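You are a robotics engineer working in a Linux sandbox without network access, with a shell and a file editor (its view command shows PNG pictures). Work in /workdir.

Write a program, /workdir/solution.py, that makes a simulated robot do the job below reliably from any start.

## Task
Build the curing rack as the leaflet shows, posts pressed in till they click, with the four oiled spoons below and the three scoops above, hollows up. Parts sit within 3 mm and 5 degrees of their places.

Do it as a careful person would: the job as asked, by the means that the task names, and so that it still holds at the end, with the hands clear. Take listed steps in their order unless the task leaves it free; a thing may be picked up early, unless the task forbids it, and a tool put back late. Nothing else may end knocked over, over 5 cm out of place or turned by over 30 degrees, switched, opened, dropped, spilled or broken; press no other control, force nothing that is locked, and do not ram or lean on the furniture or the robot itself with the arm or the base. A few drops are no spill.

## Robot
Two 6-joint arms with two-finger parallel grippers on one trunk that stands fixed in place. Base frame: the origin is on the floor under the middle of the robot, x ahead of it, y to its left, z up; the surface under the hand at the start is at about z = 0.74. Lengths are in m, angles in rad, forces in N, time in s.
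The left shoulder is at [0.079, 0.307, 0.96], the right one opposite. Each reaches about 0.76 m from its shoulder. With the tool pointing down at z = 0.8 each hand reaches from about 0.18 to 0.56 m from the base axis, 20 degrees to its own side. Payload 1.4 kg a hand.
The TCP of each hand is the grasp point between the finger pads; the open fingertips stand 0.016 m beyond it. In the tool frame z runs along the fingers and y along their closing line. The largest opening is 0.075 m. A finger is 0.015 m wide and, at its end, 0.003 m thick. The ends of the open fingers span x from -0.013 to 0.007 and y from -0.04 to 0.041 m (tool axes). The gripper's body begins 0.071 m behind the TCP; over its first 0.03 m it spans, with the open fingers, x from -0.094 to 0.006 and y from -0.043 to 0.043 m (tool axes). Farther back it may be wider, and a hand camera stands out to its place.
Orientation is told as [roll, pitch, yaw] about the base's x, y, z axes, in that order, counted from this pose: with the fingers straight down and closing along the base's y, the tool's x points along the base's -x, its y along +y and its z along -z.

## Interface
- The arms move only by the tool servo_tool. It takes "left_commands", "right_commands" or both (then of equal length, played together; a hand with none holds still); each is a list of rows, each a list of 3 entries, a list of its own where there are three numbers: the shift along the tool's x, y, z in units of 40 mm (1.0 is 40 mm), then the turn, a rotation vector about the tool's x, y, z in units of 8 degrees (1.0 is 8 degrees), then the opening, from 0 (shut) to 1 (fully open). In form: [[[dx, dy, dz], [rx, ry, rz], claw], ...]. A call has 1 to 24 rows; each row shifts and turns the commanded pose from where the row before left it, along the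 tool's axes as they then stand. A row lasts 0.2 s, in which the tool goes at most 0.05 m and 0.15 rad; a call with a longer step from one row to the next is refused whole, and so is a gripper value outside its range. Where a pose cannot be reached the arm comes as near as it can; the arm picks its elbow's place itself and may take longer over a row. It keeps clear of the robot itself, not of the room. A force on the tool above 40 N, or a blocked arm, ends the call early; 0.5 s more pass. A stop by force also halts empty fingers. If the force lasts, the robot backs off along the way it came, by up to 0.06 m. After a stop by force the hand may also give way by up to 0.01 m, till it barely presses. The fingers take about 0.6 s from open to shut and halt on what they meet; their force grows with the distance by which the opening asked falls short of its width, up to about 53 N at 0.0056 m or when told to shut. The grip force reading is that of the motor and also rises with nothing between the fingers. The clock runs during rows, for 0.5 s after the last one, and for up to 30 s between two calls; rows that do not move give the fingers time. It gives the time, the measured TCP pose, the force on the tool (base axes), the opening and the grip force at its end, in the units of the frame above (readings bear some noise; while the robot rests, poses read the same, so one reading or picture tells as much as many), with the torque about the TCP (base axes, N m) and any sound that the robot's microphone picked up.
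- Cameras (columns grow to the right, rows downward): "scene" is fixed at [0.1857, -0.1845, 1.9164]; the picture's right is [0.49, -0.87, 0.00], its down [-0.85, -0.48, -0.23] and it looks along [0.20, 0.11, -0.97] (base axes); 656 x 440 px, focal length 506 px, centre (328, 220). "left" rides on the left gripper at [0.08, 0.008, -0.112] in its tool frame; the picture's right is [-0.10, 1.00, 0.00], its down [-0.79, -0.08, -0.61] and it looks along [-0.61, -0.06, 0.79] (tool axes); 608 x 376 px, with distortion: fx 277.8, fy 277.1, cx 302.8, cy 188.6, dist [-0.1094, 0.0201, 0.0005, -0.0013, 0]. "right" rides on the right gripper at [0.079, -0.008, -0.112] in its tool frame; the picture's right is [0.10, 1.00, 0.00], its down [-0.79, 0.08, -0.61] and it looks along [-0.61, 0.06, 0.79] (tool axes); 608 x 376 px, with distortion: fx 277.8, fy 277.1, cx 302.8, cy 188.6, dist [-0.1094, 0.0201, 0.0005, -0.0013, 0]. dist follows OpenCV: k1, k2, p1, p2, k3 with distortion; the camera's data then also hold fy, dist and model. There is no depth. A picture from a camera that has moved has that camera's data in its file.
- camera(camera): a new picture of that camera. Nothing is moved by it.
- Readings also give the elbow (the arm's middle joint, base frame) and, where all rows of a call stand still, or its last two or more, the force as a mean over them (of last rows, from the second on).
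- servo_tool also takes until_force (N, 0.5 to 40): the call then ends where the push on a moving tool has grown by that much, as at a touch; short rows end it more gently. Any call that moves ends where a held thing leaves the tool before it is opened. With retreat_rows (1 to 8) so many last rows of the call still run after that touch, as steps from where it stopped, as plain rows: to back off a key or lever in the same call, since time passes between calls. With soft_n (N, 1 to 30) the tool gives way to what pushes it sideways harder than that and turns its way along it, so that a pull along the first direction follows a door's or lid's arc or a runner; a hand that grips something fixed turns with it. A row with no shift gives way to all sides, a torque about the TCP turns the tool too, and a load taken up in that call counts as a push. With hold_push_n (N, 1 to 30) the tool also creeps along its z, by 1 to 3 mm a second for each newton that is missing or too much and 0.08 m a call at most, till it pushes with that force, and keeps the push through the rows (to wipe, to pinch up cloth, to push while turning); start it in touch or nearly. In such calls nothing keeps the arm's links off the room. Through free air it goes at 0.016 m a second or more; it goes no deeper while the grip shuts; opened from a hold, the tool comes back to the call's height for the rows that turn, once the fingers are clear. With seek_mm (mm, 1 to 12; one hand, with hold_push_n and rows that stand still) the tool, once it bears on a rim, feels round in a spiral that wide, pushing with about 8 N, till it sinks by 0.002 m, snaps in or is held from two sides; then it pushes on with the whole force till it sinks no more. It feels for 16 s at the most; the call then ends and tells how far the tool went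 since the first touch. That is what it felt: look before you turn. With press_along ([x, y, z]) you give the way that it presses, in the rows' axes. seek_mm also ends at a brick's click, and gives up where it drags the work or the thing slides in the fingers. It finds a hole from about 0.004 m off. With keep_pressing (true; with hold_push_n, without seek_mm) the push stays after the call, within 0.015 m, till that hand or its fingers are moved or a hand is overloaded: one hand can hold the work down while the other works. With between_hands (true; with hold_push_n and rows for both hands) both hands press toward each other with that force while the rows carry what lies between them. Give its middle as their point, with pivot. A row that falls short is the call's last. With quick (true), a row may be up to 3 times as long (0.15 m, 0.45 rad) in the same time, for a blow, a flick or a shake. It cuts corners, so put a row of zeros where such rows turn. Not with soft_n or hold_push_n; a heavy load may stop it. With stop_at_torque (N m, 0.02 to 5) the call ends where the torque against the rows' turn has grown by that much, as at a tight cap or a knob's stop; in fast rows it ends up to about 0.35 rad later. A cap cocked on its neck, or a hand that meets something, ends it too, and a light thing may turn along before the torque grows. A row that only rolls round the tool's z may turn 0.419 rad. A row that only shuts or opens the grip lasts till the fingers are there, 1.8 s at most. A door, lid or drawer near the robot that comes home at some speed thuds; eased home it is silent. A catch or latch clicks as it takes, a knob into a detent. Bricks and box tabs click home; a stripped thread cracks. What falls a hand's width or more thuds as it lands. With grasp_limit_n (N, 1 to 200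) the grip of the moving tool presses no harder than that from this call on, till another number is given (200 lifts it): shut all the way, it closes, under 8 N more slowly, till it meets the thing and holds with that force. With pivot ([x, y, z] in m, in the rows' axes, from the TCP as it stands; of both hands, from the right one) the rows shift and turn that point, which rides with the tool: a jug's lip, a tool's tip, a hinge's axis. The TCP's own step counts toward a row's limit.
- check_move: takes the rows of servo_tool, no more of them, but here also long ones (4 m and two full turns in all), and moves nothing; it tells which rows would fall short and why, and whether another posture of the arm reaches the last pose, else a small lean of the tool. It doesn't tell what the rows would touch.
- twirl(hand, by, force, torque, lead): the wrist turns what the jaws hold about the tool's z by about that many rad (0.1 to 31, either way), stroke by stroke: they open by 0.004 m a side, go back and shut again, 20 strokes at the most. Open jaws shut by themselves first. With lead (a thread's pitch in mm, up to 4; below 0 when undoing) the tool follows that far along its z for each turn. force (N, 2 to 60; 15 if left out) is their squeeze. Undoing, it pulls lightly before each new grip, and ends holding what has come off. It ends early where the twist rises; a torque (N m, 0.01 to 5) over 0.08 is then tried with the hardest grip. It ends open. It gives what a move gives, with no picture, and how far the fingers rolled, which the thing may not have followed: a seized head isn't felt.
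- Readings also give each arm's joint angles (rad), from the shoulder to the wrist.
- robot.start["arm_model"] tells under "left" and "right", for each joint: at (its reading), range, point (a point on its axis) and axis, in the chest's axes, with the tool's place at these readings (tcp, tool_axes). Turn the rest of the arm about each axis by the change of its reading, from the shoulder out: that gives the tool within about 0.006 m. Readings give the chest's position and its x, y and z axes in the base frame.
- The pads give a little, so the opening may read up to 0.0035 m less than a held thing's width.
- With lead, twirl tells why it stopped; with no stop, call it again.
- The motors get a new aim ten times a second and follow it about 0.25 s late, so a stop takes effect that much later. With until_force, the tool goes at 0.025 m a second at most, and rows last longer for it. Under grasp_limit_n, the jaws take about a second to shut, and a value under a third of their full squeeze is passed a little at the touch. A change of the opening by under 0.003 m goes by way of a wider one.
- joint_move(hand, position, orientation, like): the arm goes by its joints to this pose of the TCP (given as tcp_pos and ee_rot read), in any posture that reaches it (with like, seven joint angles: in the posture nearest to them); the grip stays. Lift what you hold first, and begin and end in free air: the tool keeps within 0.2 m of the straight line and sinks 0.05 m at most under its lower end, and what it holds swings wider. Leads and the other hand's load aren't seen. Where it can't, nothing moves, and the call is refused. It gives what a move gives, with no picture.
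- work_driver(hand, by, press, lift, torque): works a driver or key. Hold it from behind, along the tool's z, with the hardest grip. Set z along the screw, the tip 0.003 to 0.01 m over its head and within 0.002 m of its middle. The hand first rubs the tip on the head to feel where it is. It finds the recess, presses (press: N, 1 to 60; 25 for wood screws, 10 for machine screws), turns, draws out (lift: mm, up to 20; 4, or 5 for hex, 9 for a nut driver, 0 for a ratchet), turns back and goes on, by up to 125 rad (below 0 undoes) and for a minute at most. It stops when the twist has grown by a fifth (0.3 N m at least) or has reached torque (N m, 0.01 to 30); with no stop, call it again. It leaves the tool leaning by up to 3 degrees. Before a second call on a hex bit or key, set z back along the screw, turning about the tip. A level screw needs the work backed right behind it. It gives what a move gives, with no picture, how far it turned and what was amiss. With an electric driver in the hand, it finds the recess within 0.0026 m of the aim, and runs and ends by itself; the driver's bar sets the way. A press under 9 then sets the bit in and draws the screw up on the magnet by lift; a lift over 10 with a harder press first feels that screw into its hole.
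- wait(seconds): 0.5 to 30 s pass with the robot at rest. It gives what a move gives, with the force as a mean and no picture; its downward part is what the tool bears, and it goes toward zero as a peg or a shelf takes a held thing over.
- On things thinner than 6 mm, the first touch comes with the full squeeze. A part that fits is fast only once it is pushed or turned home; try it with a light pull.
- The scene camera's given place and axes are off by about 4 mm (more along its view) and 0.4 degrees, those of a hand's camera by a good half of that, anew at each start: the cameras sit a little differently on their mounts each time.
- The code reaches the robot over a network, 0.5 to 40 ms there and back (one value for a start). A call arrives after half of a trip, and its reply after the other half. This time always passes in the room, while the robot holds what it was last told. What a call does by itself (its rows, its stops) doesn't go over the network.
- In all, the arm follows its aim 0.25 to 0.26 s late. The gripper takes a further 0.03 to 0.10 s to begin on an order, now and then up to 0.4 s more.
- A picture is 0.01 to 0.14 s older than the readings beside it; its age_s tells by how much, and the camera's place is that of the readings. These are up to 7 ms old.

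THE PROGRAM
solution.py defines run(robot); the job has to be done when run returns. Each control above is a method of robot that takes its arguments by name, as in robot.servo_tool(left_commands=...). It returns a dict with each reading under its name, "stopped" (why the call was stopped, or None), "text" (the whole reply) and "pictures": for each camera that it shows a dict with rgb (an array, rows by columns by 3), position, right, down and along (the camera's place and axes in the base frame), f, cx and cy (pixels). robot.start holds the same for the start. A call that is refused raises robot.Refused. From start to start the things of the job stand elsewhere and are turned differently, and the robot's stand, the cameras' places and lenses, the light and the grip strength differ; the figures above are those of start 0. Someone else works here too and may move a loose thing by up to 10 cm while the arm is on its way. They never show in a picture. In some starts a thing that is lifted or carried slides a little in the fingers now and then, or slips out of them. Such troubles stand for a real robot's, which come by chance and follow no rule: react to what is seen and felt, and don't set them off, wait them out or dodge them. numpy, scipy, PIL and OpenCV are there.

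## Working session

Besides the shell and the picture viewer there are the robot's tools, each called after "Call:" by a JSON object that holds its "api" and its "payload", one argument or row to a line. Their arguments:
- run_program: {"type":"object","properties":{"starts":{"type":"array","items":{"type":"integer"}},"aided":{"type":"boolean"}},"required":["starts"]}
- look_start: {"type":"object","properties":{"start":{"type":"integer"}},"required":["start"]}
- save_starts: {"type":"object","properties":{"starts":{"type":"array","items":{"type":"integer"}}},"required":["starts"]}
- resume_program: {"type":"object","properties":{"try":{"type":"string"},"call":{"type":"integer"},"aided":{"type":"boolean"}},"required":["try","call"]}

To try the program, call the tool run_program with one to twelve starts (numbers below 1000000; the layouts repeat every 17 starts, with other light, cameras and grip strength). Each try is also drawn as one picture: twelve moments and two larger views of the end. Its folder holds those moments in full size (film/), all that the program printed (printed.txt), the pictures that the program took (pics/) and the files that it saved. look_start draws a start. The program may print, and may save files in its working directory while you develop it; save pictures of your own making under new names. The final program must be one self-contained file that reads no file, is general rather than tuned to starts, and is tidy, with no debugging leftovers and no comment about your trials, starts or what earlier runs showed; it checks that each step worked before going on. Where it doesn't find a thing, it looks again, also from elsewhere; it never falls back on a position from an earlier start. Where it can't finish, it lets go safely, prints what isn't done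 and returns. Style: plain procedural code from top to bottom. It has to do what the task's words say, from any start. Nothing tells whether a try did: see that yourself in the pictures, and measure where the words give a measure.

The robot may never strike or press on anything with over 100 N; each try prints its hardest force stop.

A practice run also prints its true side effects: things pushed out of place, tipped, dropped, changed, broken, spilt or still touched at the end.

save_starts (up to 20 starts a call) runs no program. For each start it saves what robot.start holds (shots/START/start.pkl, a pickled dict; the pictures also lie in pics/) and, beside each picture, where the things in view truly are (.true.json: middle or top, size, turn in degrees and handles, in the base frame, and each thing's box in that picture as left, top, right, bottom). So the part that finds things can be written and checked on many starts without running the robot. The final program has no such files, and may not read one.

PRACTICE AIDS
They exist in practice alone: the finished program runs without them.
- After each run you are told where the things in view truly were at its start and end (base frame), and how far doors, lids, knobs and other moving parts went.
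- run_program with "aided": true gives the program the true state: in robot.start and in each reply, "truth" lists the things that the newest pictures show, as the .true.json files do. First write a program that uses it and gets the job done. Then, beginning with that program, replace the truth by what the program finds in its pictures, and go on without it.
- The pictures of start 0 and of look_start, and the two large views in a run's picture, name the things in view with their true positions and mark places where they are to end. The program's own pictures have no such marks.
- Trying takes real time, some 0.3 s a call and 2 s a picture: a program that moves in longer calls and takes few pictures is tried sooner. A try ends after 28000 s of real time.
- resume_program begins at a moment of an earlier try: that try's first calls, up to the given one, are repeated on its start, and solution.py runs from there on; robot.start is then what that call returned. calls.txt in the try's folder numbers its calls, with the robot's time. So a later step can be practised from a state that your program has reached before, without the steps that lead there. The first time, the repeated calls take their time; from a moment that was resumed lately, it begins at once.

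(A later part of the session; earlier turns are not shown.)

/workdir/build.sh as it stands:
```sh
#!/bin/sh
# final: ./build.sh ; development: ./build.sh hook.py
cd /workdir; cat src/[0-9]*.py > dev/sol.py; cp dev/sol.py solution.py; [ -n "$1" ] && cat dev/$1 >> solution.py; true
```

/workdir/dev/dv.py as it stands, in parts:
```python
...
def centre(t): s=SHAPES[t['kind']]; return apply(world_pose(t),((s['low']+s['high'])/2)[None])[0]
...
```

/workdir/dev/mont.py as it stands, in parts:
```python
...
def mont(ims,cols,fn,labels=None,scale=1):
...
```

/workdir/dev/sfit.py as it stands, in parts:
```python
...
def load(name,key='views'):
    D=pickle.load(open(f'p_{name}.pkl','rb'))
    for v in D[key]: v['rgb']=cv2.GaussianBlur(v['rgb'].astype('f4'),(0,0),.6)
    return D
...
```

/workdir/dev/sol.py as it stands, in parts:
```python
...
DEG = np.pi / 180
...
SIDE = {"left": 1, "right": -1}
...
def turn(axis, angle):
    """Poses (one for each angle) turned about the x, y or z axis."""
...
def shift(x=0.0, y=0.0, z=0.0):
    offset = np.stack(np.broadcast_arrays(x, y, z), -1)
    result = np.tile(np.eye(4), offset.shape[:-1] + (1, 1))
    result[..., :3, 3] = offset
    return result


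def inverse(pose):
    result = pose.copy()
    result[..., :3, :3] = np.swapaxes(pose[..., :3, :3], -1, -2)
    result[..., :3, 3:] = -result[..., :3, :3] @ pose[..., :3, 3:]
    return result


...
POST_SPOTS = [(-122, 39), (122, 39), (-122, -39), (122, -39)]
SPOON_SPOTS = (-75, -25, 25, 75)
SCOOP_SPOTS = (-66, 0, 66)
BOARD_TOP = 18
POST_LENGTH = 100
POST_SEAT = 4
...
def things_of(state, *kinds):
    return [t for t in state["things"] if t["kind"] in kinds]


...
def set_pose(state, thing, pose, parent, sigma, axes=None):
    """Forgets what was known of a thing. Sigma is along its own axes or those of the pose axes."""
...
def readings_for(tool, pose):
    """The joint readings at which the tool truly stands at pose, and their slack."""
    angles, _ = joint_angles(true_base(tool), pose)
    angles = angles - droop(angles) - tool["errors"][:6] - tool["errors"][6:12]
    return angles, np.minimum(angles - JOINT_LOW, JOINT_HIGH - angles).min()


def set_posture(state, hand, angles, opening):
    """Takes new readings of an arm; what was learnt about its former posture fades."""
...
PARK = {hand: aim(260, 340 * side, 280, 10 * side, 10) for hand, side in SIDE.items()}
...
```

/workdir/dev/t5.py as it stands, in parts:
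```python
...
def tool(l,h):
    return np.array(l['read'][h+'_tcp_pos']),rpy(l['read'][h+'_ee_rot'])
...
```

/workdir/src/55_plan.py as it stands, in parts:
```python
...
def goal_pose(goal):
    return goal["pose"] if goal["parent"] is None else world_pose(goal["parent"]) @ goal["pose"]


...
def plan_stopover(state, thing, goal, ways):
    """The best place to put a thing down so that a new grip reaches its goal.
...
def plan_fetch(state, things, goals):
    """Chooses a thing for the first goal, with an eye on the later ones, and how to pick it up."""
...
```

```bash
cd /workdir && cat src/55_plan.py src/60_move.py src/90_run.py dev/hook.py dev/tfind.py dev/dbg.py
```

```text
# ---------------------------------------------------------------- planning
#
# Arms and what they carry are covered with balls (x, y, z, radius), other things with boxes.

def finger_balls():
    levels = np.array(FINGER)[::-1]
    balls = []
    for z in (14.1, 9, 4, -2, -9, -17, -26, -36, -47, -58):
        front, back, inner, outer = [np.interp(z, levels[:, 0], column) for column in levels[:, 1:].T]
        radius = (outer - inner) / 2
        count = int((back - front - 2 * radius) / max(7, 1.4 * radius)) + 2
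        balls += [(x, inner + radius, z, radius) for x in np.linspace(front + radius, back - radius, count)]
    return np.array(balls)


def thing_balls(kind):
    shape = SHAPES[kind]
    cells = np.unique((shape["points"] // 9).astype(int), axis=0, return_index=True)[1]
    return np.c_[shape["points"][cells], np.ones(len(cells))]


FINGER_BALLS = finger_balls()
BODY_BALLS = np.array([(x, y, z, 15) for x in (-82, -57, -31, -6) for y in (-31, -10, 10, 31) for z in (-74, -92)]
                      + [(-44, 0, -115, 35), (-44, 0, -145, 37), (-44, 0, -170, 42), (85, 0, -119, 25),
                         (60, 0, -128, 16), (35, 0, -132, 16), (10, 0, -132, 16)], float)
FOREARM_BALLS = np.array([(-60, 0, z, 42) for z in (65, 125, 185, 245)], float)
LOAD_BALLS = {kind: thing_balls(kind) for kind in STOCK}
AMPLE = 30.0


def room(state, points, radii, ignore):
    """How far balls keep from things and obstacles, and how far they keep above table and board."""
    flat, radii = points.reshape(-1, 3), np.broadcast_to(radii, points.shape[:-1]).ravel()
    field = state["field"]
    cells = np.clip(((flat - np.r_[MAP_CORNER, 0]) / FIELD_CELL + 0.5).astype(int), 0, np.array(field.shape) - 1)
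    gap, floor = field[tuple(cells.T)] - radii, flat[:, 2] - radii
    columns, reach = np.ascontiguousarray(flat.T), radii + AMPLE
    for thing in state["things"]:
        if any(thing is other or thing["parent"] is other for other in ignore):
            continue
        pose, boxes = world_pose(thing), SHAPES[thing["kind"]]["boxes"]
        corners = apply(pose, block(boxes[:, 0].min(0), boxes[:, 1].max(0)))
        near = np.flatnonzero(columns[2] - reach < corners[:, 2].max())
        for axis in (1, 0):
            values = columns[axis, near]
            near = near[(values + reach[near] > corners[:, axis].min()) & (values - reach[near] < corners[:, axis].max())]
        if thing["kind"] == "board":
            over = depth_in("board", pose, flat[near] * [1, 1, 0] + [0, 0, 9]) < radii[near] + 3
            floor[near] -= BOARD_TOP * over
        elif len(near):
            gap[near] = np.minimum(gap[near], depth_in(thing["kind"], pose, flat[near]) - radii[near])
    return np.minimum(gap, AMPLE).reshape(points.shape[:-1]).min(-1), floor.reshape(points.shape[:-1]).min(-1)


def clearance(state, tool, angles, opening, ignore=(), load=None):
    """The room that an arm has in each of the postures (true angles), with its load if one is given."""
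    frames = joint_frames(true_base(tool), angles)
    finger = FINGER_BALLS + [0, opening / 2, 0, 0]
    groups = [(frames[6], np.vstack([finger, finger * [1, -1, 1, 1], BODY_BALLS])), (frames[2], FOREARM_BALLS)]
    if load is not None:
        groups.append((frames[6] @ load["pose"], LOAD_BALLS[load["kind"]]))
    points = np.concatenate([apply(frame, balls[:, :3]) for frame, balls in groups], -2)
    return room(state, points, np.concatenate([balls[:, 3] for _, balls in groups]), (tool,) + tuple(ignore))


def reach_for(tool, poses):
    """True joint angles for tool poses, and their slack; the elbow's counts less as the arm straightens."""
    angles, slack = joint_angles(true_base(tool), poses)
    readings = angles - tool["errors"][:6]
    inside = np.minimum((readings - JOINT_LOW) * [1, 1, 0.4, 1, 1, 1], JOINT_HIGH - readings).min(-1)
    return angles, np.where(slack < -0.03, slack, inside)


def strain(tool, poses, rise):
    """The cost of standing at tool poses and of rising from there; infinite where out of reach."""
    angles, slack = reach_for(tool, poses)
    slack = np.minimum(slack, reach_for(tool, shift(z=rise) @ poses)[1] + 0.02)
    cost = 60 * np.maximum(0.25 - slack, 0) ** 2 + 4 * (1 + poses[..., 2, 2]) + 0.1 * angles[..., 5] ** 2
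    return angles, np.where(slack > 0.05, cost, np.inf)


def rate(state, tool, poses, rise, opening, ignore=(), sunk=0.0):
    """The cost of tool poses with their strain and the room that they leave."""
    angles, cost = strain(tool, poses, rise)
    flat = cost.reshape(-1)
    usable = np.flatnonzero(flat < np.inf)
    for i in range(0, len(usable), 400):
        chunk = usable[i:i + 400]
        gap, floor = clearance(state, tool, angles.reshape(-1, 6)[chunk], opening, ignore)
        flat[chunk] += np.where((gap > 1.2) & (floor > 0.3 - sunk), 0.2 * np.maximum(7 - gap, 0) ** 2, np.inf)
    return flat.reshape(cost.shape)


def closing_width(kind, pose, nearest):
    """The opening at which the fingers meet a thing, of their length from tool z = nearest on."""
    levels = np.array(FINGER)[::-1]
    x, y, z = apply(inverse(pose), SHAPES[kind]["points"]).T
    front, back, inner = [np.interp(z, levels[:, 0], column) for column in levels[:, 1:4].T]
    between = (x > front) & (x < back) & (z > nearest) & (z < levels[-1, 0])
    return 2 * (abs(y) - inner)[between].max(initial=0)


def grip_table(kind):
    """The ways to hold a kind of thing: tool poses in its axes, with costs, widths and symmetries."""
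    tilts, yaws, spins = (-25, -12, 0, 10, 20, 30, 38, 45), (0,), (0, 180)
    if kind == "post":
        tilts, spins = (-10, 0, 10, 20, 30, 40, 50, 65, 80, 95), range(0, 360, 15)
        pinches = [(0, z, None, cost) for z, cost in ((45, 2), (62, 0.5), (76, 0), (88, 0.5))]
    elif kind == "spacer":
        pinches, spins = [(0, 14, 3, 0), (0, 18, 10, 1.5)], range(0, 360, 15)
    elif kind in COMBS:
        pinches = [(x, 9, 2, (x / 35) ** 2) for x in range(-100, 101, 20)]
    else:
        places, middle = {"spoon": ((-72, -56, -40, -25, -12, -1, 5, 11), 5), "scoop": ((-45, -35, -26, -18, -11), -10)}[kind]
        pinches = [(x, 6, tip, cost + ((x - middle) / 28) ** 2) for x in places for tip, cost in ((-3, 0), (1.3, 1))]
        yaws, spins = (0, 180), (0,)
    grips = []
    for x, z, tip, cost in pinches:
        for yaw, tilt in zip(*grid(yaws, tilts)):
            depth = 10 if tip is None else (z - tip - 5 * abs(np.sin(tilt * DEG))) / np.cos(tilt * DEG)
            pose = aim(x, 0, z, yaw, tilt) @ shift(-1, 0, depth - FINGER[0][0])
            width = closing_width(kind, pose, 3)
            if closing_width(kind, pose, -60) < width + 1.5:
                grips.append((pose, shift(x, 0, z), cost, width))
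    poses, centres, costs, widths = map(np.array, zip(*grips))
    return dict(poses=poses, centres=centres, costs=costs, widths=widths, spins=turn(2, np.array(spins) * DEG))


GRIPS = {kind: grip_table(kind) for kind in ("post", "spacer", "spoon", "scoop") + COMBS}
SQUARE = [(0, 0, 8, 0), (0, 0, 5, 2)]
SKEWED = {"comb": [(0, r, 8, 5 + (r / 6) ** 2) for r in (-18, -10, 10, 18)],
          "carved": [(0, r, 8, 4 + (r / 18) ** 2) for r in (-45, -30, -15, 15, 30, 45)]
          + [(y, 0, 8 + abs(y) / 3, 6 + (y / 14) ** 2) for y in (-42, -30, -17, 17, 30, 42)]}


def pick_choices(state, hand, thing, skewed):
    """For each way to hold a thing: the cost of picking it up, and the best approach to it.

    An approach may be skewed (yaw, roll, room beside the fingers, cost): the fingers turn the thing square.
    """
    kind, pose = thing["kind"], world_pose(thing)
    grips, tool = GRIPS[kind], state["tools"][hand]
    family = "comb" if kind in COMBS else "carved" if SHAPES[kind]["material"] == PALE else None
    best, picks = np.full(len(grips["costs"]), np.inf), [None] * len(grips["costs"])
    for yaw, roll, spare, extra in SQUARE + skewed * SKEWED.get(family, []):
        opening = grips["widths"].max() + 2 * spare
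        skew = grips["centres"] @ turn(2, yaw * DEG) @ turn(0, roll * DEG) @ inverse(grips["centres"])
        poses = pose @ grips["spins"] @ (skew @ grips["poses"])[:, None]
        poses = shift(z=abs(poses[..., 2, 1]) * opening / 2 * (roll != 0)) @ poses
        costs = rate(state, tool, poses, 60, opening) + (grips["costs"] + extra)[:, None]
        for i in np.flatnonzero(costs.min(1) < best):
            spin = costs[i].argmin()
            best[i] = costs[i, spin]
            picks[i] = dict(hand=hand, thing=thing, grip=inverse(pose) @ poses[i, spin], spin=grips["spins"][spin],
                            opening=opening, width=grips["widths"][i], skewed=bool(yaw or roll))
    return best, picks


def put_poses(kind, goal, grips):
    """The tool poses, for each grip and each symmetry, that leave a thing at goal."""
    return goal[..., None, None, :, :] @ GRIPS[kind]["spins"] @ grips[:, None]


def put_costs(state, hand, thing, goal, grips, sunk=0.0):
    """For each grip and symmetry the cost of putting a thing at a goal."""
    kind, tool = thing["kind"], state["tools"][hand]
    poses = put_poses(kind, goal_pose(goal), grips)
    costs = rate(state, tool, poses, goal["entry"] + 15, GRIPS[kind]["widths"].max() + 7, (thing,), sunk)
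    if goal.get("press"):
        frames = joint_frames(true_base(tool), reach_for(tool, poses)[0])
        for joint in (3, 4):
            arm = goal_pose(goal)[:3, 3] - frames[joint][..., :3, 3]
            costs = costs + (np.cross(frames[joint][..., :3, JOINT_AXES[joint]], arm)[..., 2] / 50) ** 2
    return costs


def goal_pose(goal):
    return goal["pose"] if goal["parent"] is None else world_pose(goal["parent"]) @ goal["pose"]


def free_spots(state, thing, goal):
    """Goals at which a thing can be left for a while."""
    kind, board = thing["kind"], state["board"]
    if kind == "post":
        spots = [dict(goal, pose=shift(u, v, POST_SEAT + POST_TRAVEL), press=False, final=False) for u, v in POST_SPOTS]
        return [spot for spot in spots if occupant(state, spot, 15) is None]
    turns = {"spacer": [0], "spoon": range(0, 360, 30), "scoop": range(0, 360, 30)}.get(kind, range(0, 180, 15))
    x, y, yaw = grid(np.arange(230, 560, 25), np.arange(-400, 401, 30), turns)
    poses = shift(x, y) @ turn(2, yaw * DEG)
    points = apply(poses, block(SHAPES[kind]["low"], SHAPES[kind]["high"]))
    cells = np.clip(((points[..., :2] - MAP_CORNER) / FIELD_CELL[0]).astype(int), 0, np.array(state["table"].shape) - 1)
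    poses = poses[(state["table"][cells[..., 0], cells[..., 1]] > 15).all(1)]
    for stride in (8, 1):
        balls = LOAD_BALLS[kind][::stride]
        gap, floor = room(state, apply(poses, balls[:, :3]), 14.0, (thing,) + tuple(state["tools"].values()))
        poses = poses[(gap > 0) & (floor > balls[:, 2].min() - 14.5)]
    spots = [dict(parent=None, pose=pose, entry=0) for pose in poses]
    if kind in COMBS and not any(t["parent"] is board for t in things_of(state, "spoon")):
        spots += [dict(parent=board, pose=shift(u, 0, BOARD_TOP), entry=25) for u in (-50, 0, 50)]
    return spots


def occupant(state, goal, within):
    """The thing of a goal's kind that stands about there, if any."""
    for thing in things_of(state, goal["kind"]):
        if length(world_pose(thing)[:3, 3] - goal_pose(goal)[:3, 3]) < within:
            return thing
    return None


def plan_stopover(state, thing, goal, ways):
    """The best place to put a thing down so that a new grip reaches its goal.

    Ways are (hand, grips, their costs) for the first leg. Gives (cost, way, grip's index, spot).
    """
    kind, grips = thing["kind"], GRIPS[thing["kind"]]
    last = {hand: put_costs(state, hand, thing, goal, grips["poses"]).min(1) + grips["costs"] for hand in SIDE}
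    spots = free_spots(state, thing, goal)
    spots = [spots[i] for i in state["random"].permutation(len(spots))[:500]]

    def shortlist(grip_poses, costs, count):
        chosen = np.argsort(costs)[:count]
        chosen = chosen[costs[chosen] < np.inf]
        return grip_poses[chosen], costs[chosen], chosen

    def rough(hand, grip_poses, costs):
        grip_poses, costs, _ = shortlist(grip_poses, costs, 60 // len(grips["spins"]) + 2)
        poses = put_poses(kind, np.array([goal_pose(spot) for spot in spots]), grip_poses)
        return (strain(state["tools"][hand], poses, 40)[1] + costs[:, None]).min((1, 2), initial=np.inf)

    def fine(hand, spot, grip_poses, costs, sunk):
        grip_poses, costs, chosen = shortlist(grip_poses, costs, 60)
        if not len(chosen):
            return np.inf, None
        costs = costs + put_costs(state, hand, thing, spot, grip_poses, sunk).min(1)
        return costs.min(), chosen[costs.argmin()]

    if not spots:
        return np.inf, None, None, None
    if spots[0]["entry"] == 0:
        tips = apply(grips["poses"], FINGER_BALLS[:3, :3])[..., 2].min(1)
        last = {hand: np.where(tips > 1, costs, np.inf) for hand, costs in last.items()}
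        ways = [(hand, poses, np.where((len(poses) == 1) | (apply(poses, FINGER_BALLS[:3, :3])[..., 2].min(1) > 1),
                                       costs, np.inf)) for hand, poses, costs in ways]
    guess = np.min([rough(*way) for way in ways], 0) + np.min([rough(h, grips["poses"], last[h]) for h in SIDE], 0)
    best = (np.inf, None, None, None)
    for count, i in enumerate(np.argsort(guess)[:40]):
        if guess[i] >= best[0] or count > 10 and best[0] < np.inf:
            break
        onward = min(fine(hand, spots[i], grips["poses"], last[hand], 0)[0] for hand in SIDE)
        for way in ways * int(onward < best[0]):
            cost, index = fine(way[0], spots[i], way[1], way[2], 4 * (len(way[1]) == 1))
            if cost + onward < best[0]:
                best = (cost + onward, way, index, spots[i])
    return best


def plan_fetch(state, things, goals):
    """Chooses a thing for the first goal, with an eye on the later ones, and how to pick it up."""
    kind, grips = goals[0]["kind"], GRIPS[goals[0]["kind"]]
    puts = [{hand: put_costs(state, hand, things[0], goal, grips["poses"]).min(1) for hand in SIDE} for goal in goals]
    choices, direct = [], np.zeros((len(goals), len(things)))
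    for j, thing in enumerate(things):
        for skewed in (False, True):
            picks = {hand: pick_choices(state, hand, thing, skewed) for hand in SIDE}
            easiest = min(picks[hand][0].min() for hand in SIDE)
            if easiest < 8:
                break
        choices.append(picks)
        direct[:, j] = [min(min((picks[hand][0] + put[hand]).min() for hand in SIDE), easiest + 25, 1e3) for put in puts]
    weighted = direct + 10 * np.minimum(direct, 1e3).min(0) // 1e3 * (np.arange(len(goals)) == 0)[:, None]
    rows, columns = linear_sum_assignment(weighted)
    for j in sorted(range(len(things)), key=lambda j: (j not in columns[rows == 0], direct[0, j])):
        picks = choices[j]
        cost, hand = min(((picks[hand][0] + puts[0][hand]).min(), hand) for hand in SIDE)
        choice = picks[hand][1][(picks[hand][0] + puts[0][hand]).argmin()]
        if cost > REGRIP_COST + 4 and direct[0, j] < 1e3:
            detour, way, index, _ = plan_stopover(state, things[j], goals[0],
                                                  [(hand, grips["poses"], picks[hand][0]) for hand in SIDE])
            if detour + REGRIP_COST < cost:
                return dict(picks[way[0]][1][index], cost=detour, direct=False)
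        if cost < np.inf:
            return dict(choice, cost=cost, direct=True)
    return None


REGRIP_COST = 12


# ---------------------------------------------------------------- moving the arms

FRICTION_LAG = np.array([0.08, 0.18, 0.12, 0.38, 0.42, 0.45]) * DEG
STILL = [[0.0, 0.0, 0.0], [0.0, 0.0, 0.0]]


def read_frame_pose(tool, angles):
    return joint_frames(tool["base"], angles)[-1]


def call(state, hand, rows, **options):
    """Sends rows to one arm and takes the readings; stops at the first call that is cut short."""
    tool = state["tools"][hand]
    for i in range(0, len(rows), 24):
        reply = state["robot"].servo_tool(**{hand + "_commands": rows[i:i + 24]}, **options)
        take_readings(state, reply)
        if reply["stopped"]:
            tool["command"] = read_pose(reply, hand)
            break
    state["reply"] = reply
    return reply


def drive(state, hand, postures, pace=35.0, claw=None, still=1, free=True, **options):
    """Moves an arm through joint readings, at most pace mm a row, leading it against its friction.

    In free air, whatever the arm lags beyond its friction is taken as an error of the command.
    """
    tool = state["tools"][hand]
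    commanded, _ = joint_angles(tool["base"], tool["command"])
    lead = commanded - tool["angles"]
    if free:
        lead = np.clip(lead, -FRICTION_LAG, FRICTION_LAG)
        commanded = tool["angles"] + lead
    path, last = [commanded], tool["angles"]
    for angles in postures:
        change = angles - last
        if free:
            lead = lead + (FRICTION_LAG * np.sign(change) - lead) * np.minimum(1, abs(change) / (0.4 * DEG))
        count = int(abs(change).max() / 0.02) + 1
        path += list(np.linspace(path[-1], angles + lead, count + 1)[1:])
        last = angles
    path = np.array(path)
    poses = read_frame_pose(tool, path)
    turns = Rotation.from_matrix((inverse(poses[:-1]) @ poses[1:])[:, :3, :3]).magnitude()
    effort = np.maximum(length(np.diff(poses[:, :3, 3], axis=0)) / pace, turns / min(0.135, pace / 200))
    effort = np.r_[0, np.cumsum(effort + 1e-9)]
    speeds = np.ones(int(effort[-1]) + (3 if effort[-1] > 1.5 else 1))
    if len(speeds) > 3:
        speeds[[0, 1, -2, -1]] = 0.3, 0.7, 0.7, 0.3
    marks = np.r_[0, np.cumsum(speeds)] / speeds.sum() * effort[-1]
    poses = read_frame_pose(tool, np.stack([np.interp(marks, effort, joint) for joint in path.T], -1))
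    if claw is not None:
        tool["claw"] = float(np.clip(claw / 75, 0, 1))
    steps = [twist_of(step) for step in inverse(poses[:-1]) @ poses[1:]]
    rows = [[list(s[:3] / 40), list(s[3:] / (8 * DEG)), tool["claw"]] for s in steps]
    tool["command"] = poses[-1]
    return call(state, hand, rows + [STILL + [tool["claw"]]] * still, **options)


def set_claw(state, hand, opening, still=2, **options):
    tool = state["tools"][hand]
    tool["claw"] = float(np.clip(opening / 75, 0, 1))
    return call(state, hand, [STILL + [tool["claw"]]] * still, **options)


def photograph(state, hand):
    return new_view(state, hand, state["robot"].camera(camera=hand)["pictures"][hand])


SURVEY = {
    "left": [(440, 40, 190, 60, -20), (440, 40, 230, -30, 15), (480, 160, 230, -120, -20),
             (400, 460, 230, -30, 0), (240, 460, 230, -30, -20), (360, 460, 280, 30, 15),
             (440, 400, 280, 60, 15), (400, 340, 280, 120, -20)],
    "right": [(360, 40, 230, -60, -20), (480, -260, 190, 90, -20), (400, -260, 280, 120, -20),
              (280, -380, 280, 30, 15), (280, -320, 230, 0, -10), (480, -320, 280, 0, 15),
              (400, -380, 280, -60, 15), (400, -380, 280, -120, -20)]}
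PARK = {hand: aim(260, 340 * side, 280, 10 * side, 10) for hand, side in SIDE.items()}


def run(robot):
    state = new_state(robot)
    views = []
    for hand in ("right", "left"):
        drive(state, hand, [readings_for(state["tools"][hand], PARK[hand])[0]], 45)
    for hand, poses in SURVEY.items():
        tool = state["tools"][hand]
        for pose in poses:
            drive(state, hand, [readings_for(tool, aim(*pose))[0]], 45)
            views.append(photograph(state, hand))
        drive(state, hand, [readings_for(tool, PARK[hand])[0]], 45)
    state["board"] = find_board(state, views)
    take_readings(state, state["reply"])
    if state["board"] is None:
        return print("no board")
    x, y = state["board"]["pose"][:2, 3]
    hand = "right" if y < 60 else "left"
    tool = state["tools"][hand]
    for tilt in (10, 40):
        pose = aim(x - 30, y + 60 * SIDE[hand], 0, -30 * SIDE[hand], tilt)
        drive(state, hand, [readings_for(tool, shift(z=150) @ pose)[0]], 40, claw=0)
        drive(state, hand, [readings_for(tool, shift(z=z) @ pose)[0] for z in (100, 70, 45)], 20)
        for z in range(42, 0, -4):
            r = drive(state, hand, [readings_for(tool, shift(z=z) @ pose)[0]], 10, free=False, still=2)
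            if r["stopped"] or abs(r[hand + "_mean force"][2]) > 26:
                break
        drive(state, hand, [readings_for(tool, shift(z=z) @ pose)[0] for z in (45, 100, 150)], 20, free=False)
        drive(state, hand, [readings_for(tool, shift(z=z) @ pose)[0] for z in (100, 70, 50)], 20)
        r = drive(state, hand, [readings_for(tool, shift(z=10) @ pose)[0]], 10, until_force=10)
        print(r["stopped"], tool["pose"][2, 3].round(1))
        set_claw(state, hand, 0)
        r = call(state, hand, [STILL + [0.0]] * 12, hold_push_n=20, press_along=list(-tool["pose"][2, :3]))
        print(r["stopped"], tool["pose"][2, 3].round(1), r[hand + "_wrist_force"])
        set_claw(state, hand, 0)
        tool["command"] = read_pose(state["reply"], hand)
        drive(state, hand, [readings_for(tool, shift(z=z) @ pose)[0] for z in (45, 100, 150)], 20, free=False)
    drive(state, hand, [readings_for(tool, PARK[hand])[0]], 45)


# ---- development only
import pickle as _pk, time as _tm, sys as _sys
_run = run
class _Rec:
    def __init__(s, r):
        s.r = r; s.start = r.start; s.Refused = r.Refused; s.f = open('log.pkl', 'wb'); s.put('start', {}, r.start)
    def put(s, name, kw, rep):
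        rep = dict(rep); rep.pop('text', None) if name == 'camera' else None
        rep['pictures'] = {c: dict(p, rgb=cv2.imencode('.png', p['rgb'], [cv2.IMWRITE_PNG_COMPRESSION, 1])[1]) for c, p in rep.get('pictures', {}).items()}
        _pk.dump((name, kw, rep), s.f); s.f.flush()
    def __getattr__(s, name):
        def f(**kw):
            rep = getattr(s.r, name)(**kw); s.put(name, kw, rep); return rep
        return f
def run(robot):
    cv2.setNumThreads(1)
    _run(_Rec(robot)); print('cpu', round(_tm.process_time()))
from dv import *
import collections
for run in sys.argv[1:]:
    state,V=survey_views(run); t0=time.time(); take_stock(state,V)
    if state['board'] is None: print(run,'NO BOARD'); continue
    t1=time.time(); map_obstacles(state,V); n=collections.Counter(t['kind'] for t in state['things'])
    print(run,f'{t1-t0:.0f}+{time.time()-t1:.0f}s',n['leaflet'],''.join(h[0] for h in state['hands']),missing(state),[(t['kind'],round(float(t['first']),2)) for t in state['things'] if t.get('first',1)<.52],compare(state,truth_of(run)),flush=True)
    cv2.imwrite(f'../v/top_{run}.png',topdown(state,V)); state['robot']=None
    pickle.dump((state,[dict(v,rgb=None,labels=None) for v in V]),open(f'st_{run}.pkl','wb'))
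from dv import *
def load_st(run):
    state,V0=pickle.load(open(f'st_{run}.pkl','rb')); _,V=survey_views(run); return state,V
def crop(state,v,P,kind,size=(400,300),pad=1.6):
    cam=world_pose(recall(state,v)); px=project(v,apply(inverse(cam)@P,SHAPES[kind]['corners'])); px=px[px[:,0]>-999]; px=np.clip(px,0,v['size']); lo,hi=px.min(0),px.max(0)
    s=min(6,(np.array(size)/(hi-lo+10)).min()/pad); o=(lo+hi)/2-np.array(size)/2/s
    im=cv2.warpAffine(v['rgb'].astype('u1')[:,:,::-1],np.array([[1/s,0,o[0]],[0,1/s,o[1]]]),size,flags=cv2.INTER_CUBIC|cv2.WARP_INVERSE_MAP)
    sc=stage(state,v)
    for i in range(len(sc)):
        e=outline(sc,i,v,cam,200)
        if e is None: continue
        pl,w=edge_peaks(v,e,3)
        for p,k in zip(e['pixels'],(w*np.exp(-.5*(pl/.8)**2)).max(1)): cv2.circle(im,tuple(int(x) for x in np.round((p-o)*s*8)),10,(255,80,0) if k>.4 else (0,0,255),-1,cv2.LINE_AA,3)
    return im
```

```bash
cd /workdir && cat dev/dv.py dev/mont.py; ls start0/pics v | head -100; rm -f dev/p_005*.pkl dev/obs_small.pkl; df -h /workdir | tail -1
```

```text
import os; os.environ['OMP_NUM_THREADS']='1'; os.environ['OPENBLAS_NUM_THREADS']='1'
import pickle,numpy as np,cv2,time,types,sys
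import sol; from sol import *
from mont import mont
np.set_printoptions(precision=2,suppress=True,linewidth=200)
NAMES={'drip board':'board','oiled spoon':'spoon','oiled scoop':'scoop','rack post':'post'}
def true_pose(t):
    k=NAMES.get(t['name'],t['name']); c=np.array(t['centre'])*1000
    return k,shift(c[0],c[1],c[2]-740)@turn(2,t['yaw']*DEG)@shift(0,0,-t['size'][2]*500)
def draw(state,view,things=None,scale=2,fits=()):
    im=cv2.resize(view['rgb'].clip(0,255).astype('u1')[:,:,::-1],None,fx=scale,fy=scale,interpolation=cv2.INTER_CUBIC)
    sc=stage(state,view); cam=view['pose'] if 'pose' in view and things=='fixed' else world_pose(state['tools'][view['hand']]['camera'])
    for i,(t,_) in enumerate(sc):
        e=outline(sc,i,view,cam,200)
        if e is None: continue
        pl,w=edge_peaks(view,e,3); s=(w*np.exp(-.5*(pl/.8)**2)).max(1)
        for p,k in zip(e['pixels'],s):
            cv2.circle(im,tuple(int(x) for x in np.round(((p+.5)*scale-.5)*8)),6,(255,80,0) if k>.4 else (0,0,255),-1,cv2.LINE_AA,3)
    return im
def old(name):
    L=pickle.load(open(f'/workdir/runs/{name}/log.pkl','rb')); C=[l for l in L if l['tag']=='cal']
    st=dict(C[0]['read']); f={h:[l for l in C if l['cam']==h][0] for h in SIDE}
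    st['pictures']={h:f[h]['pic'] for h in SIDE}
    for h in SIDE:
        for k in('_tcp_pos','_ee_rot'): st[h+k]=f[h]['read'][h+k]
    T={}
    for l in L:
        for t in l['truth']: T[(t['name'],tuple(t['centre']))]=t
    return L,C,new_state(types.SimpleNamespace(start=st)),list(T.values())
import json,glob
def readlog(run):
    f=open(f'/workdir/runs/{run}/log.pkl','rb')
    while True:
        try: n,kw,r=pickle.load(f)
        except Exception: return
        yield n,kw,r
def unpack(r):
    for p in r.get('pictures',{}).values():
        if p['rgb'].ndim<3: p['rgb']=cv2.imdecode(p['rgb'],1)
    return r
def truth_of(run):
    T={}
    for f in glob.glob(f"/workdir/shots/{int(run.split('start')[1])%17}/pics/*.true.json"):
        for t in json.load(open(f))['things']: T[(t['name'],tuple(t['centre']))]=t
    return list(T.values())
def survey_views(run,n=16):
    V=[]
    for name,kw,r in readlog(run):
        unpack(r)
        if name=='start': state=new_state(types.SimpleNamespace(start=r))
        elif name=='camera':
            V.append(new_view(state,kw['camera'],r['pictures'][kw['camera']]))
            if len(V)==n: break
        else: take_readings(state,r)
    return state,V
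def centre(t): s=SHAPES[t['kind']]; return apply(world_pose(t),((s['low']+s['high'])/2)[None])[0]
def yaw_of(P): return np.arctan2(P[1,0],P[0,0])/DEG
def tilt_of(P): return np.arccos(np.clip(P[2,2],-1,1))/DEG
def compare(state,T):
    b=[t for t in T if t['name']=='drip board'][0]; B=true_pose(b)[1]; E=state['board']['pose']
    if B[1,0]>0: B=B@turn(2,np.pi)
    A=shift(*B[:3,3]-E[:3,3]); out=[]; pairs=[]
    for t in T:
        k,P=true_pose(t); c=np.array(t['centre'])*1000-[0,0,740]; cand=things_of(state,k)
        if not cand: out.append('MISSING '+k); continue
        m=min(cand,key=lambda x:length(apply(A,centre(x)[None])[0]-c))
        if length(apply(A,centre(m)[None])[0]-c)>25: out.append('MISSING '+k)
        else: pairs.append((k,t,m,c))
    a=np.array([centre(m)[:2] for _,_,m,_ in pairs]); c=np.array([c[:2] for *_,c in pairs]); am,cm=a.mean(0),c.mean(0); th=np.angle(((c-cm)@[1,1j]*np.conj((a-am)@[1,1j])).sum())
    A=shift(*cm)@turn(2,th)@shift(*-am); errs=[]
    for k,t,m,c in pairs:
        e=apply(A,centre(m)[None])[0]-c; P=A@world_pose(m); per=360 if k in('spoon','scoop') else 180; dy=(yaw_of(P)-t['yaw']+per/2)%per-per/2 if k not in('spacer','post') else 0; dt=tilt_of(P)-t['tilt']; errs.append(length(e))
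        if length(e)>2.5 or abs(dy)>2 or abs(dt)>5: out.append(f"{k}{e.round(1)} dyaw {dy:.1f} tilt {tilt_of(P):.0f}/{t['tilt']}")
    return f'rms {np.sqrt(np.mean(np.square(errs))):.1f} gauge {cm-am} {th/DEG:.2f} '+'; '.join(out)
def topdown(state,V,z=16):
    P=map_points(z); acc=np.zeros(MAP_SHAPE+(3,)); W=np.zeros(MAP_SHAPE)
    for v in V:
        _,w=look_up(state,v,labels_of(state,v),P); cam=world_pose(recall(state,v)); w=w**2
        acc+=w[...,None]*sample(v['rgb'],project(v,apply(inverse(cam),P)))*np.array([95,110,100])/plain_colour(v['table']); W+=w
    im=(acc/(W[...,None]+1e-30)).clip(0,255).astype('u1')[:,:,::-1].copy()
    if 'heights' in state:
        H=cv2.resize(state['heights'],MAP_SHAPE[::-1],interpolation=cv2.INTER_NEAREST); col=cv2.applyColorMap((H*.9).clip(0,255).astype('u1'),cv2.COLORMAP_JET); im[H>0]=im[H>0]//2+col[H>0]//2
        cv2.drawContours(im,cv2.findContours(cv2.resize((state['table']>0).astype('u1'),MAP_SHAPE[::-1]),0,1)[0],-1,(255,255,0))
    for t in state['things']:
        if t['slot'] is not None: cv2.drawContours(im,cv2.findContours(footprint(t['kind'],world_pose(t),MAP_CORNER,MAP_SHAPE),1,1)[0],-1,(255,0,255))
    return im[::-1,::-1].copy()
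import numpy as np,cv2
def mont(ims,cols,fn,labels=None,scale=1):
    out=[]
    for i,im in enumerate(ims):
        im=np.ascontiguousarray(im)
        if scale!=1: im=cv2.resize(im,None,fx=scale,fy=scale,interpolation=cv2.INTER_CUBIC if scale>1 else cv2.INTER_AREA)
        else: im=im.copy()
        if labels is not None: cv2.putText(im,str(labels[i]),(3,16),0,0.55,(0,255,255),2)
        out.append(im)
    h=max(o.shape[0] for o in out); w=max(o.shape[1] for o in out)
    out=[np.pad(o,((0,h-o.shape[0]),(0,w-o.shape[1]),(0,0))) for o in out]
    while len(out)%cols: out.append(out[0]*0)
    cv2.imwrite(fn,np.vstack([np.hstack(out[i:i+cols]) for i in range(0,len(out),cols)]))
start0/pics:
000_left.json
000_left.png
000_right.json
000_right.png
000_scene.json
000_scene.png

v:
004_start1.png
004_start18.png
a.png
b.png
c.png
m0.png
m1.png
m2.png
scoop.png
spoon.png
top_006_start34.png
top_006_start35.png
top_006_start36.png
top_006_start37.png
top_006_start38.png
top_006_start39.png
top_006_start40.png
top_006_start41.png
top_006_start42.png
top_007_start43.png
top_007_start44.png
top_007_start45.png
top_007_start46.png
top_007_start47.png
top_007_start48.png
top_007_start49.png
top_007_start50.png
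/dev/vda        252G  2.3G   79G   3% /
```

View /workdir/start0/pics/000_scene.png

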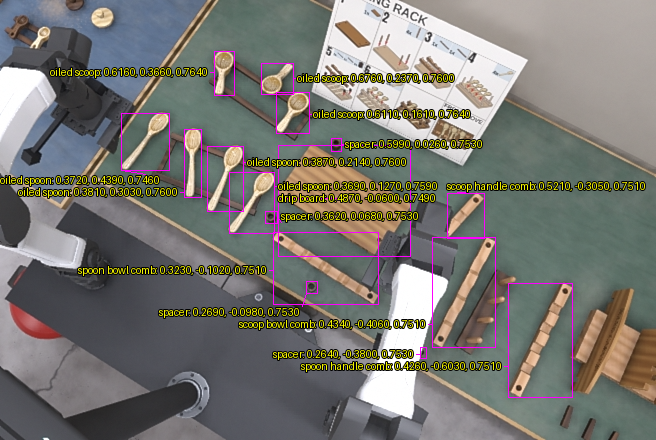

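```bash
cd /workdir/dev && python3 -c "
from mont import mont; import cv2,glob
fs=sorted(glob.glob('../v/top_00*.png'))
mont([cv2.imread(f)[:,60:620] for f in fs[:9]],3,'../v/a.png',[f[-6:-4] for f in fs[:9]])
mont([cv2.imread(f)[:,60:620] for f in fs[9:]],3,'../v/b.png',[f[-6:-4] for f in fs[9:]])
"
```

```text
(no output)
```

View /workdir/v/a.png

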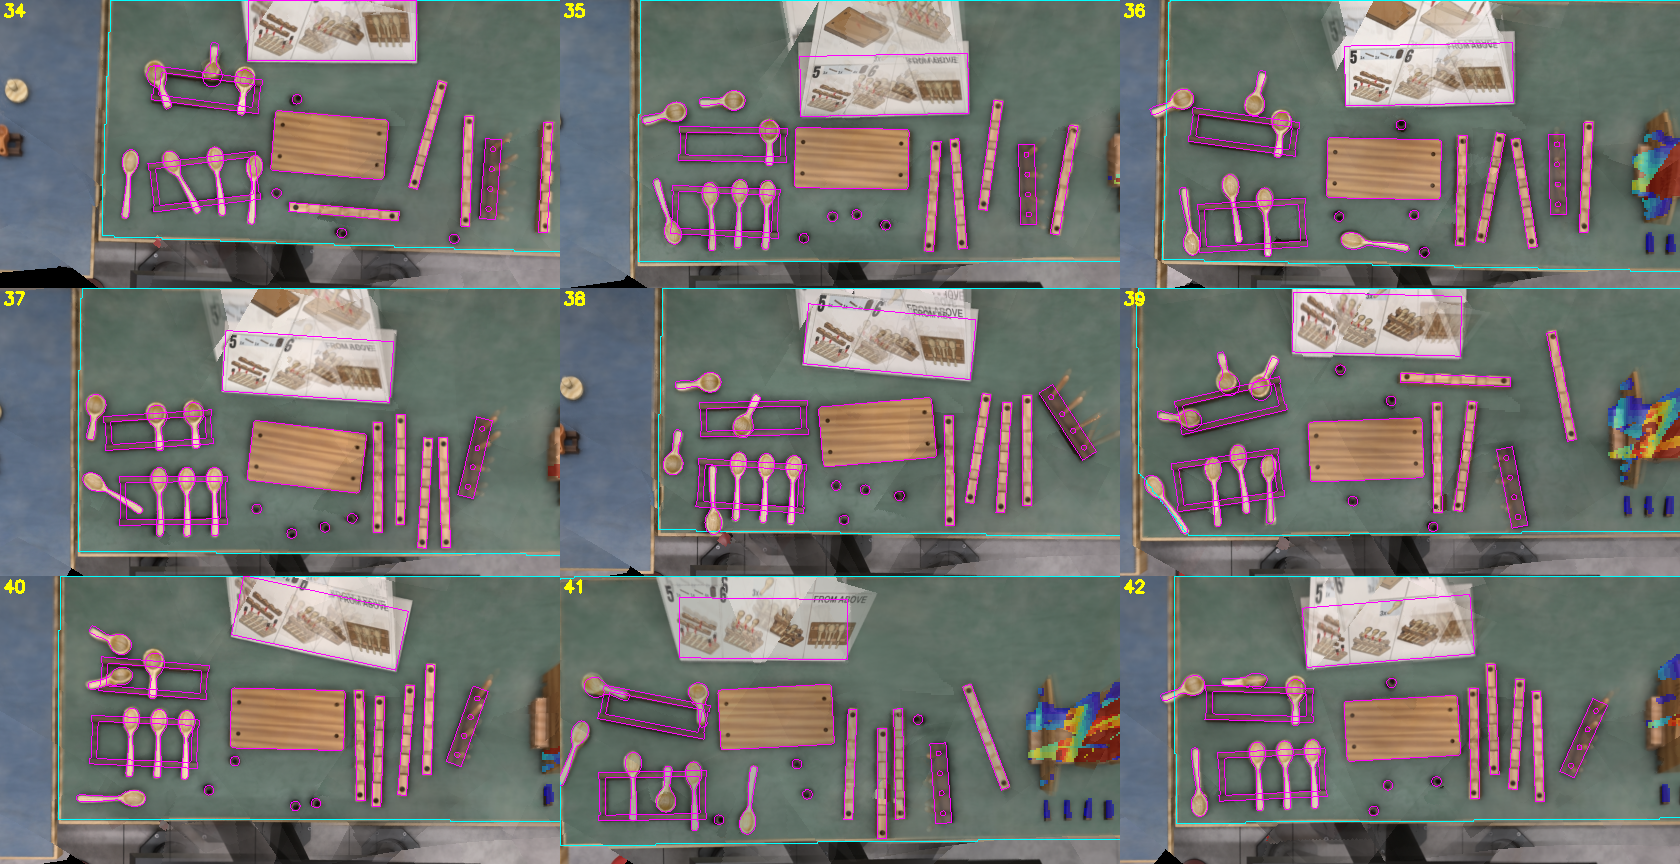

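View /workdir/v/b.png

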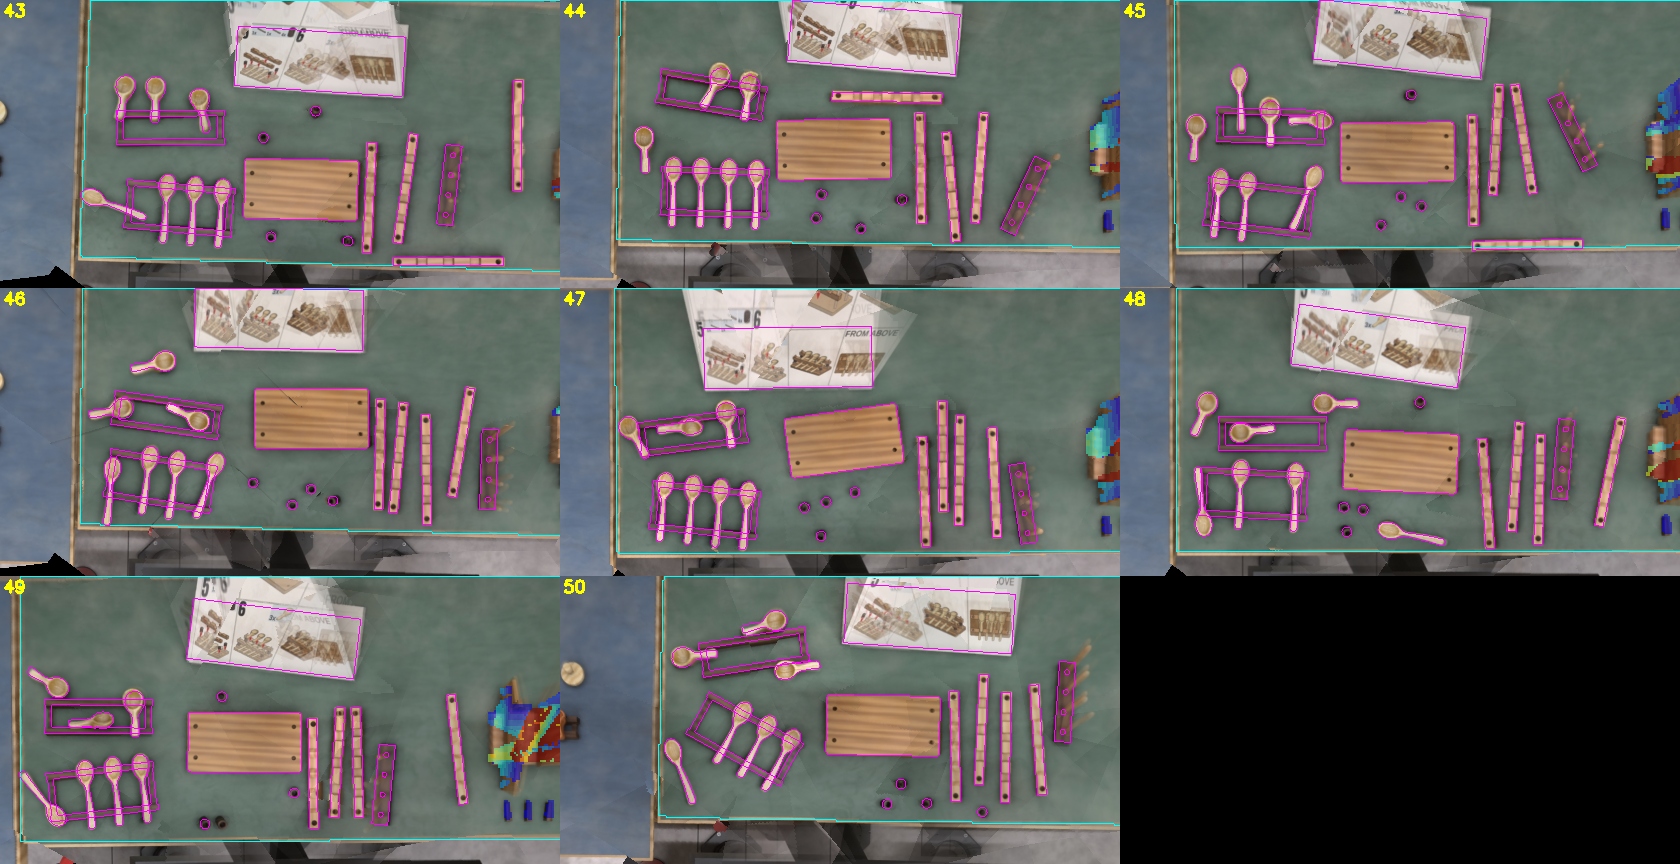

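```bash
cd /workdir && python3 - <<'E'
import re
s=open('src/55_plan.py').read()
s=s.replace('''    weighted = direct + 10 * np.minimum(direct, 1e3).min(0) // 1e3 * (np.arange(len(goals)) == 0)[:, None]
    rows, columns = linear_sum_assignment(weighted)
''','''    rows, columns = linear_sum_assignment(direct)
''')
s=s.replace('''

REGRIP_COST = 12
''','')
s=s.replace('AMPLE = 30.0\n','AMPLE = 30.0\nREGRIP_COST = 12\n')
s=s.rstrip('\n')+'''


def job_steps(board):
    """The leaflet's steps as lists of goals. Entry is the height over its place at which a part engages."""
    def goals(kind, poses, entry):
        return [dict(kind=kind, parent=board, pose=pose, entry=entry, press=kind == "post", final=True)
                for pose in poses]

    post_top, lengthwise = POST_SEAT + POST_LENGTH, turn(2, 90 * DEG)
    spots = sorted(POST_SPOTS, key=lambda spot: spot[0])
    return [goals("post", [shift(u, v, POST_SEAT) for u, v in spots], BOARD_TOP - POST_SEAT),
            goals("spoon bowl comb", [shift(0, 39, 18)], post_top - 18),
            goals("spoon handle comb", [shift(0, -39, 18)], post_top - 18),
            goals("spoon", [shift(u, -17.5, 32) @ lengthwise for u in SPOON_SPOTS[::-1]], 9),
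            goals("spacer", [shift(u, v, 40) for u, v in spots], post_top - 40),
            goals("scoop bowl comb", [shift(0, 39, 66)], post_top - 66),
            goals("scoop handle comb", [shift(0, -39, 66)], post_top - 66),
            goals("scoop", [shift(u, 9.5, 80) @ lengthwise for u in SCOOP_SPOTS[::-1]], 9)]


'''
open('src/55_plan.py','w').write(s)
E
./build.sh; cd dev; cat > tplan.py <<'E'
from dv import *
def desc(tool):
    z=tool[:3,2]; return f"t{np.arccos(-z[2])/DEG:.0f}"
for run in sys.argv[1:]:
    state,_=pickle.load(open(f'st_{run}.pkl','rb')); B=state['board']; out=[]; t0=time.process_time()
    for h in SIDE: set_posture(state,h,readings_for(state['tools'][h],PARK[h])[0],75)
    done=[]
    for goals in job_steps(B):
        for i,g in enumerate(goals):
            k=g['kind']; line=''
            for leg in range(4):
                things=[t for t in things_of(state,k) if not any(t is d for d in done)]
                if not things: line+='none'; break
                p=plan_fetch(state,things,goals[i:])
                if p is None: line+='FAIL'+str([centre(t)[:2].round() for t in things]); break
                th=p['thing']; grip=inverse(p['spin'])@p['grip']
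                line+=f"{p['hand'][0]}{p['cost']:.0f}{'s' if p['skewed'] else ''}"
                if p['direct']:
                    set_pose(state,th,goal_pose(g),B,np.ones(6)*.01); done.append(th); break
                c,_,_,spot=plan_stopover(state,th,g,[(p['hand'],grip[None],np.zeros(1))])
                if spot is None: line+='NOSPOT'; break
                set_pose(state,th,goal_pose(spot),spot['parent'],np.ones(6)*.01); line+='>'
            out.append(line if i else '| '+line)
    print(run[-2:],f'{time.process_time()-t0:.0f}s',B['pose'][:2,3].round(),' '.join(out),flush=True)
E
timeout 500 python3 tplan.py 006_start34 006_start35
```

```text
34 8s [486. -75.] | r5 r1 r0 r0 | r2 | r0 | r4 l2 l1 l3 | l2 l0 r0 FAIL[array([600.,   6.])] | r1 | r0 | l3 l7 FAIL[array([686., 216.])]
35 11s [453.  19.] | r8 r4 r0 r0 | r2 | r0 | l3>r1 l1 l1 l1 | l0 l0 r0 r0 | r1 | r0 | l1 l7s l7s
```

```bash
cd /workdir/dev; (python3 tplan.py 006_start{36..42} > o1.txt &  python3 tplan.py 007_start{43..50} > o.txt; wait); cat o1.txt o.txt | sed 's/array//g'
```

```text
36 12s [427.  89.] | r12 r7 r0 r0 | l1 | r2 | r1 l1 l5 l4>l1 | l0 l0 r1 l1 | r2 | r1 | l4>r2 l11s l1
37 8s [427. -18.] | r4 r1 r0 r0 | r1 | r0 | l3 l1 l1 l1 | l0 l0 r0 r0 | r1 | r0 | l1 l2 l1
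38 13s [488. -45.] | r6 r2 r1 r0 | r3 | r0 | l3>r1 l1 l1 l1 | l1 l0 r1 r0 | r2 | r0 | l2>r2 l6>r2 l7s
39 12s [444. 133.] | l4 l4 r1 r0 | l3 | l2 | l1 l0 l1 l1 | l0 l1 l1 l2 | r3 | r11s | l5>l7>l7>r2 l3 l2
40 10s [491.  30.] | r12 r7 r1 r0 | l3 | r2 | l2>r1 l1 l1 l1 | l1 l0 r1 r0 | r3 | r1 | l13s>r2 l1 l19s
41 12s [496. 208.] | l2 l2 l4 r3 | l0 | l1 | l3>l1 l4 l1 l1 | l0 l0 l2 r2 | r0>l0 | l0 | l3>l5 l3 l2
42 9s [468.  43.] | r10 r5 r1 r0 | l3 | r1 | l2>r1 l1 l1 l1 | l0 l0 r1 l1 | r3 | r1 | l1 l10s FAIL[([585., 437.])]
43 9s [375.  -4.] | r3 r1 r0 r0 | r8 | r0 | l1 l1 l1 l1 | l1 l0 r1 r0 | r1 | r8s | l3 l1 l3
44 9s [475.  64.] | l13 r7 r1 r0 | l3 | r11s | l2 l1 l1 l1 | l0 l0 r2 r0 | r3 | r1 | l2 l1 l1
45 9s [468.  55.] | r12 r7 r1 r0 | l3 | r2 | l5 l2 l1 l1 | l0 l5 r1 FAIL[([611.,  21.])] | l2 | r1 | l8s l2 l1
46 10s [522. -30.] | r9 r4 r1 r0 | r5 | r1 | l5 l2 l1 l2 | l2 l0 r2 r0 | r4 | r1 | l6>r2 l9>r2 l11s
47 10s [467.  39.] | r9 r4 r1 r0 | r5 | r2 | l3 l1 l1 l1 | l0 l0 r1 r0 | r3 | r1 | l1 l1 l12s
48 10s [414.  46.] | r8 r4 r0 r0 | r3 | r0 | r1 l2>r1 l1 l1 | l0 l0 r1 l1 | r1 | r0 | l2 l3 l9s
49 12s [433. 137.] | l2 l2 r1 r0 | l2 | r2 | l3>l1 l1 l1 l1 | l0 l1 l1 none | r3 | l1 | l16s>l8>l3 l3 l1
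50 10s [475. -59.] | r6 r3 r1 r0 | r2 | r0 | l5 l1 l1 l1 | l1 l0 r0 r0 | r1 | r0 | l14s l9s>r2 FAIL[([730., 238.])]
```

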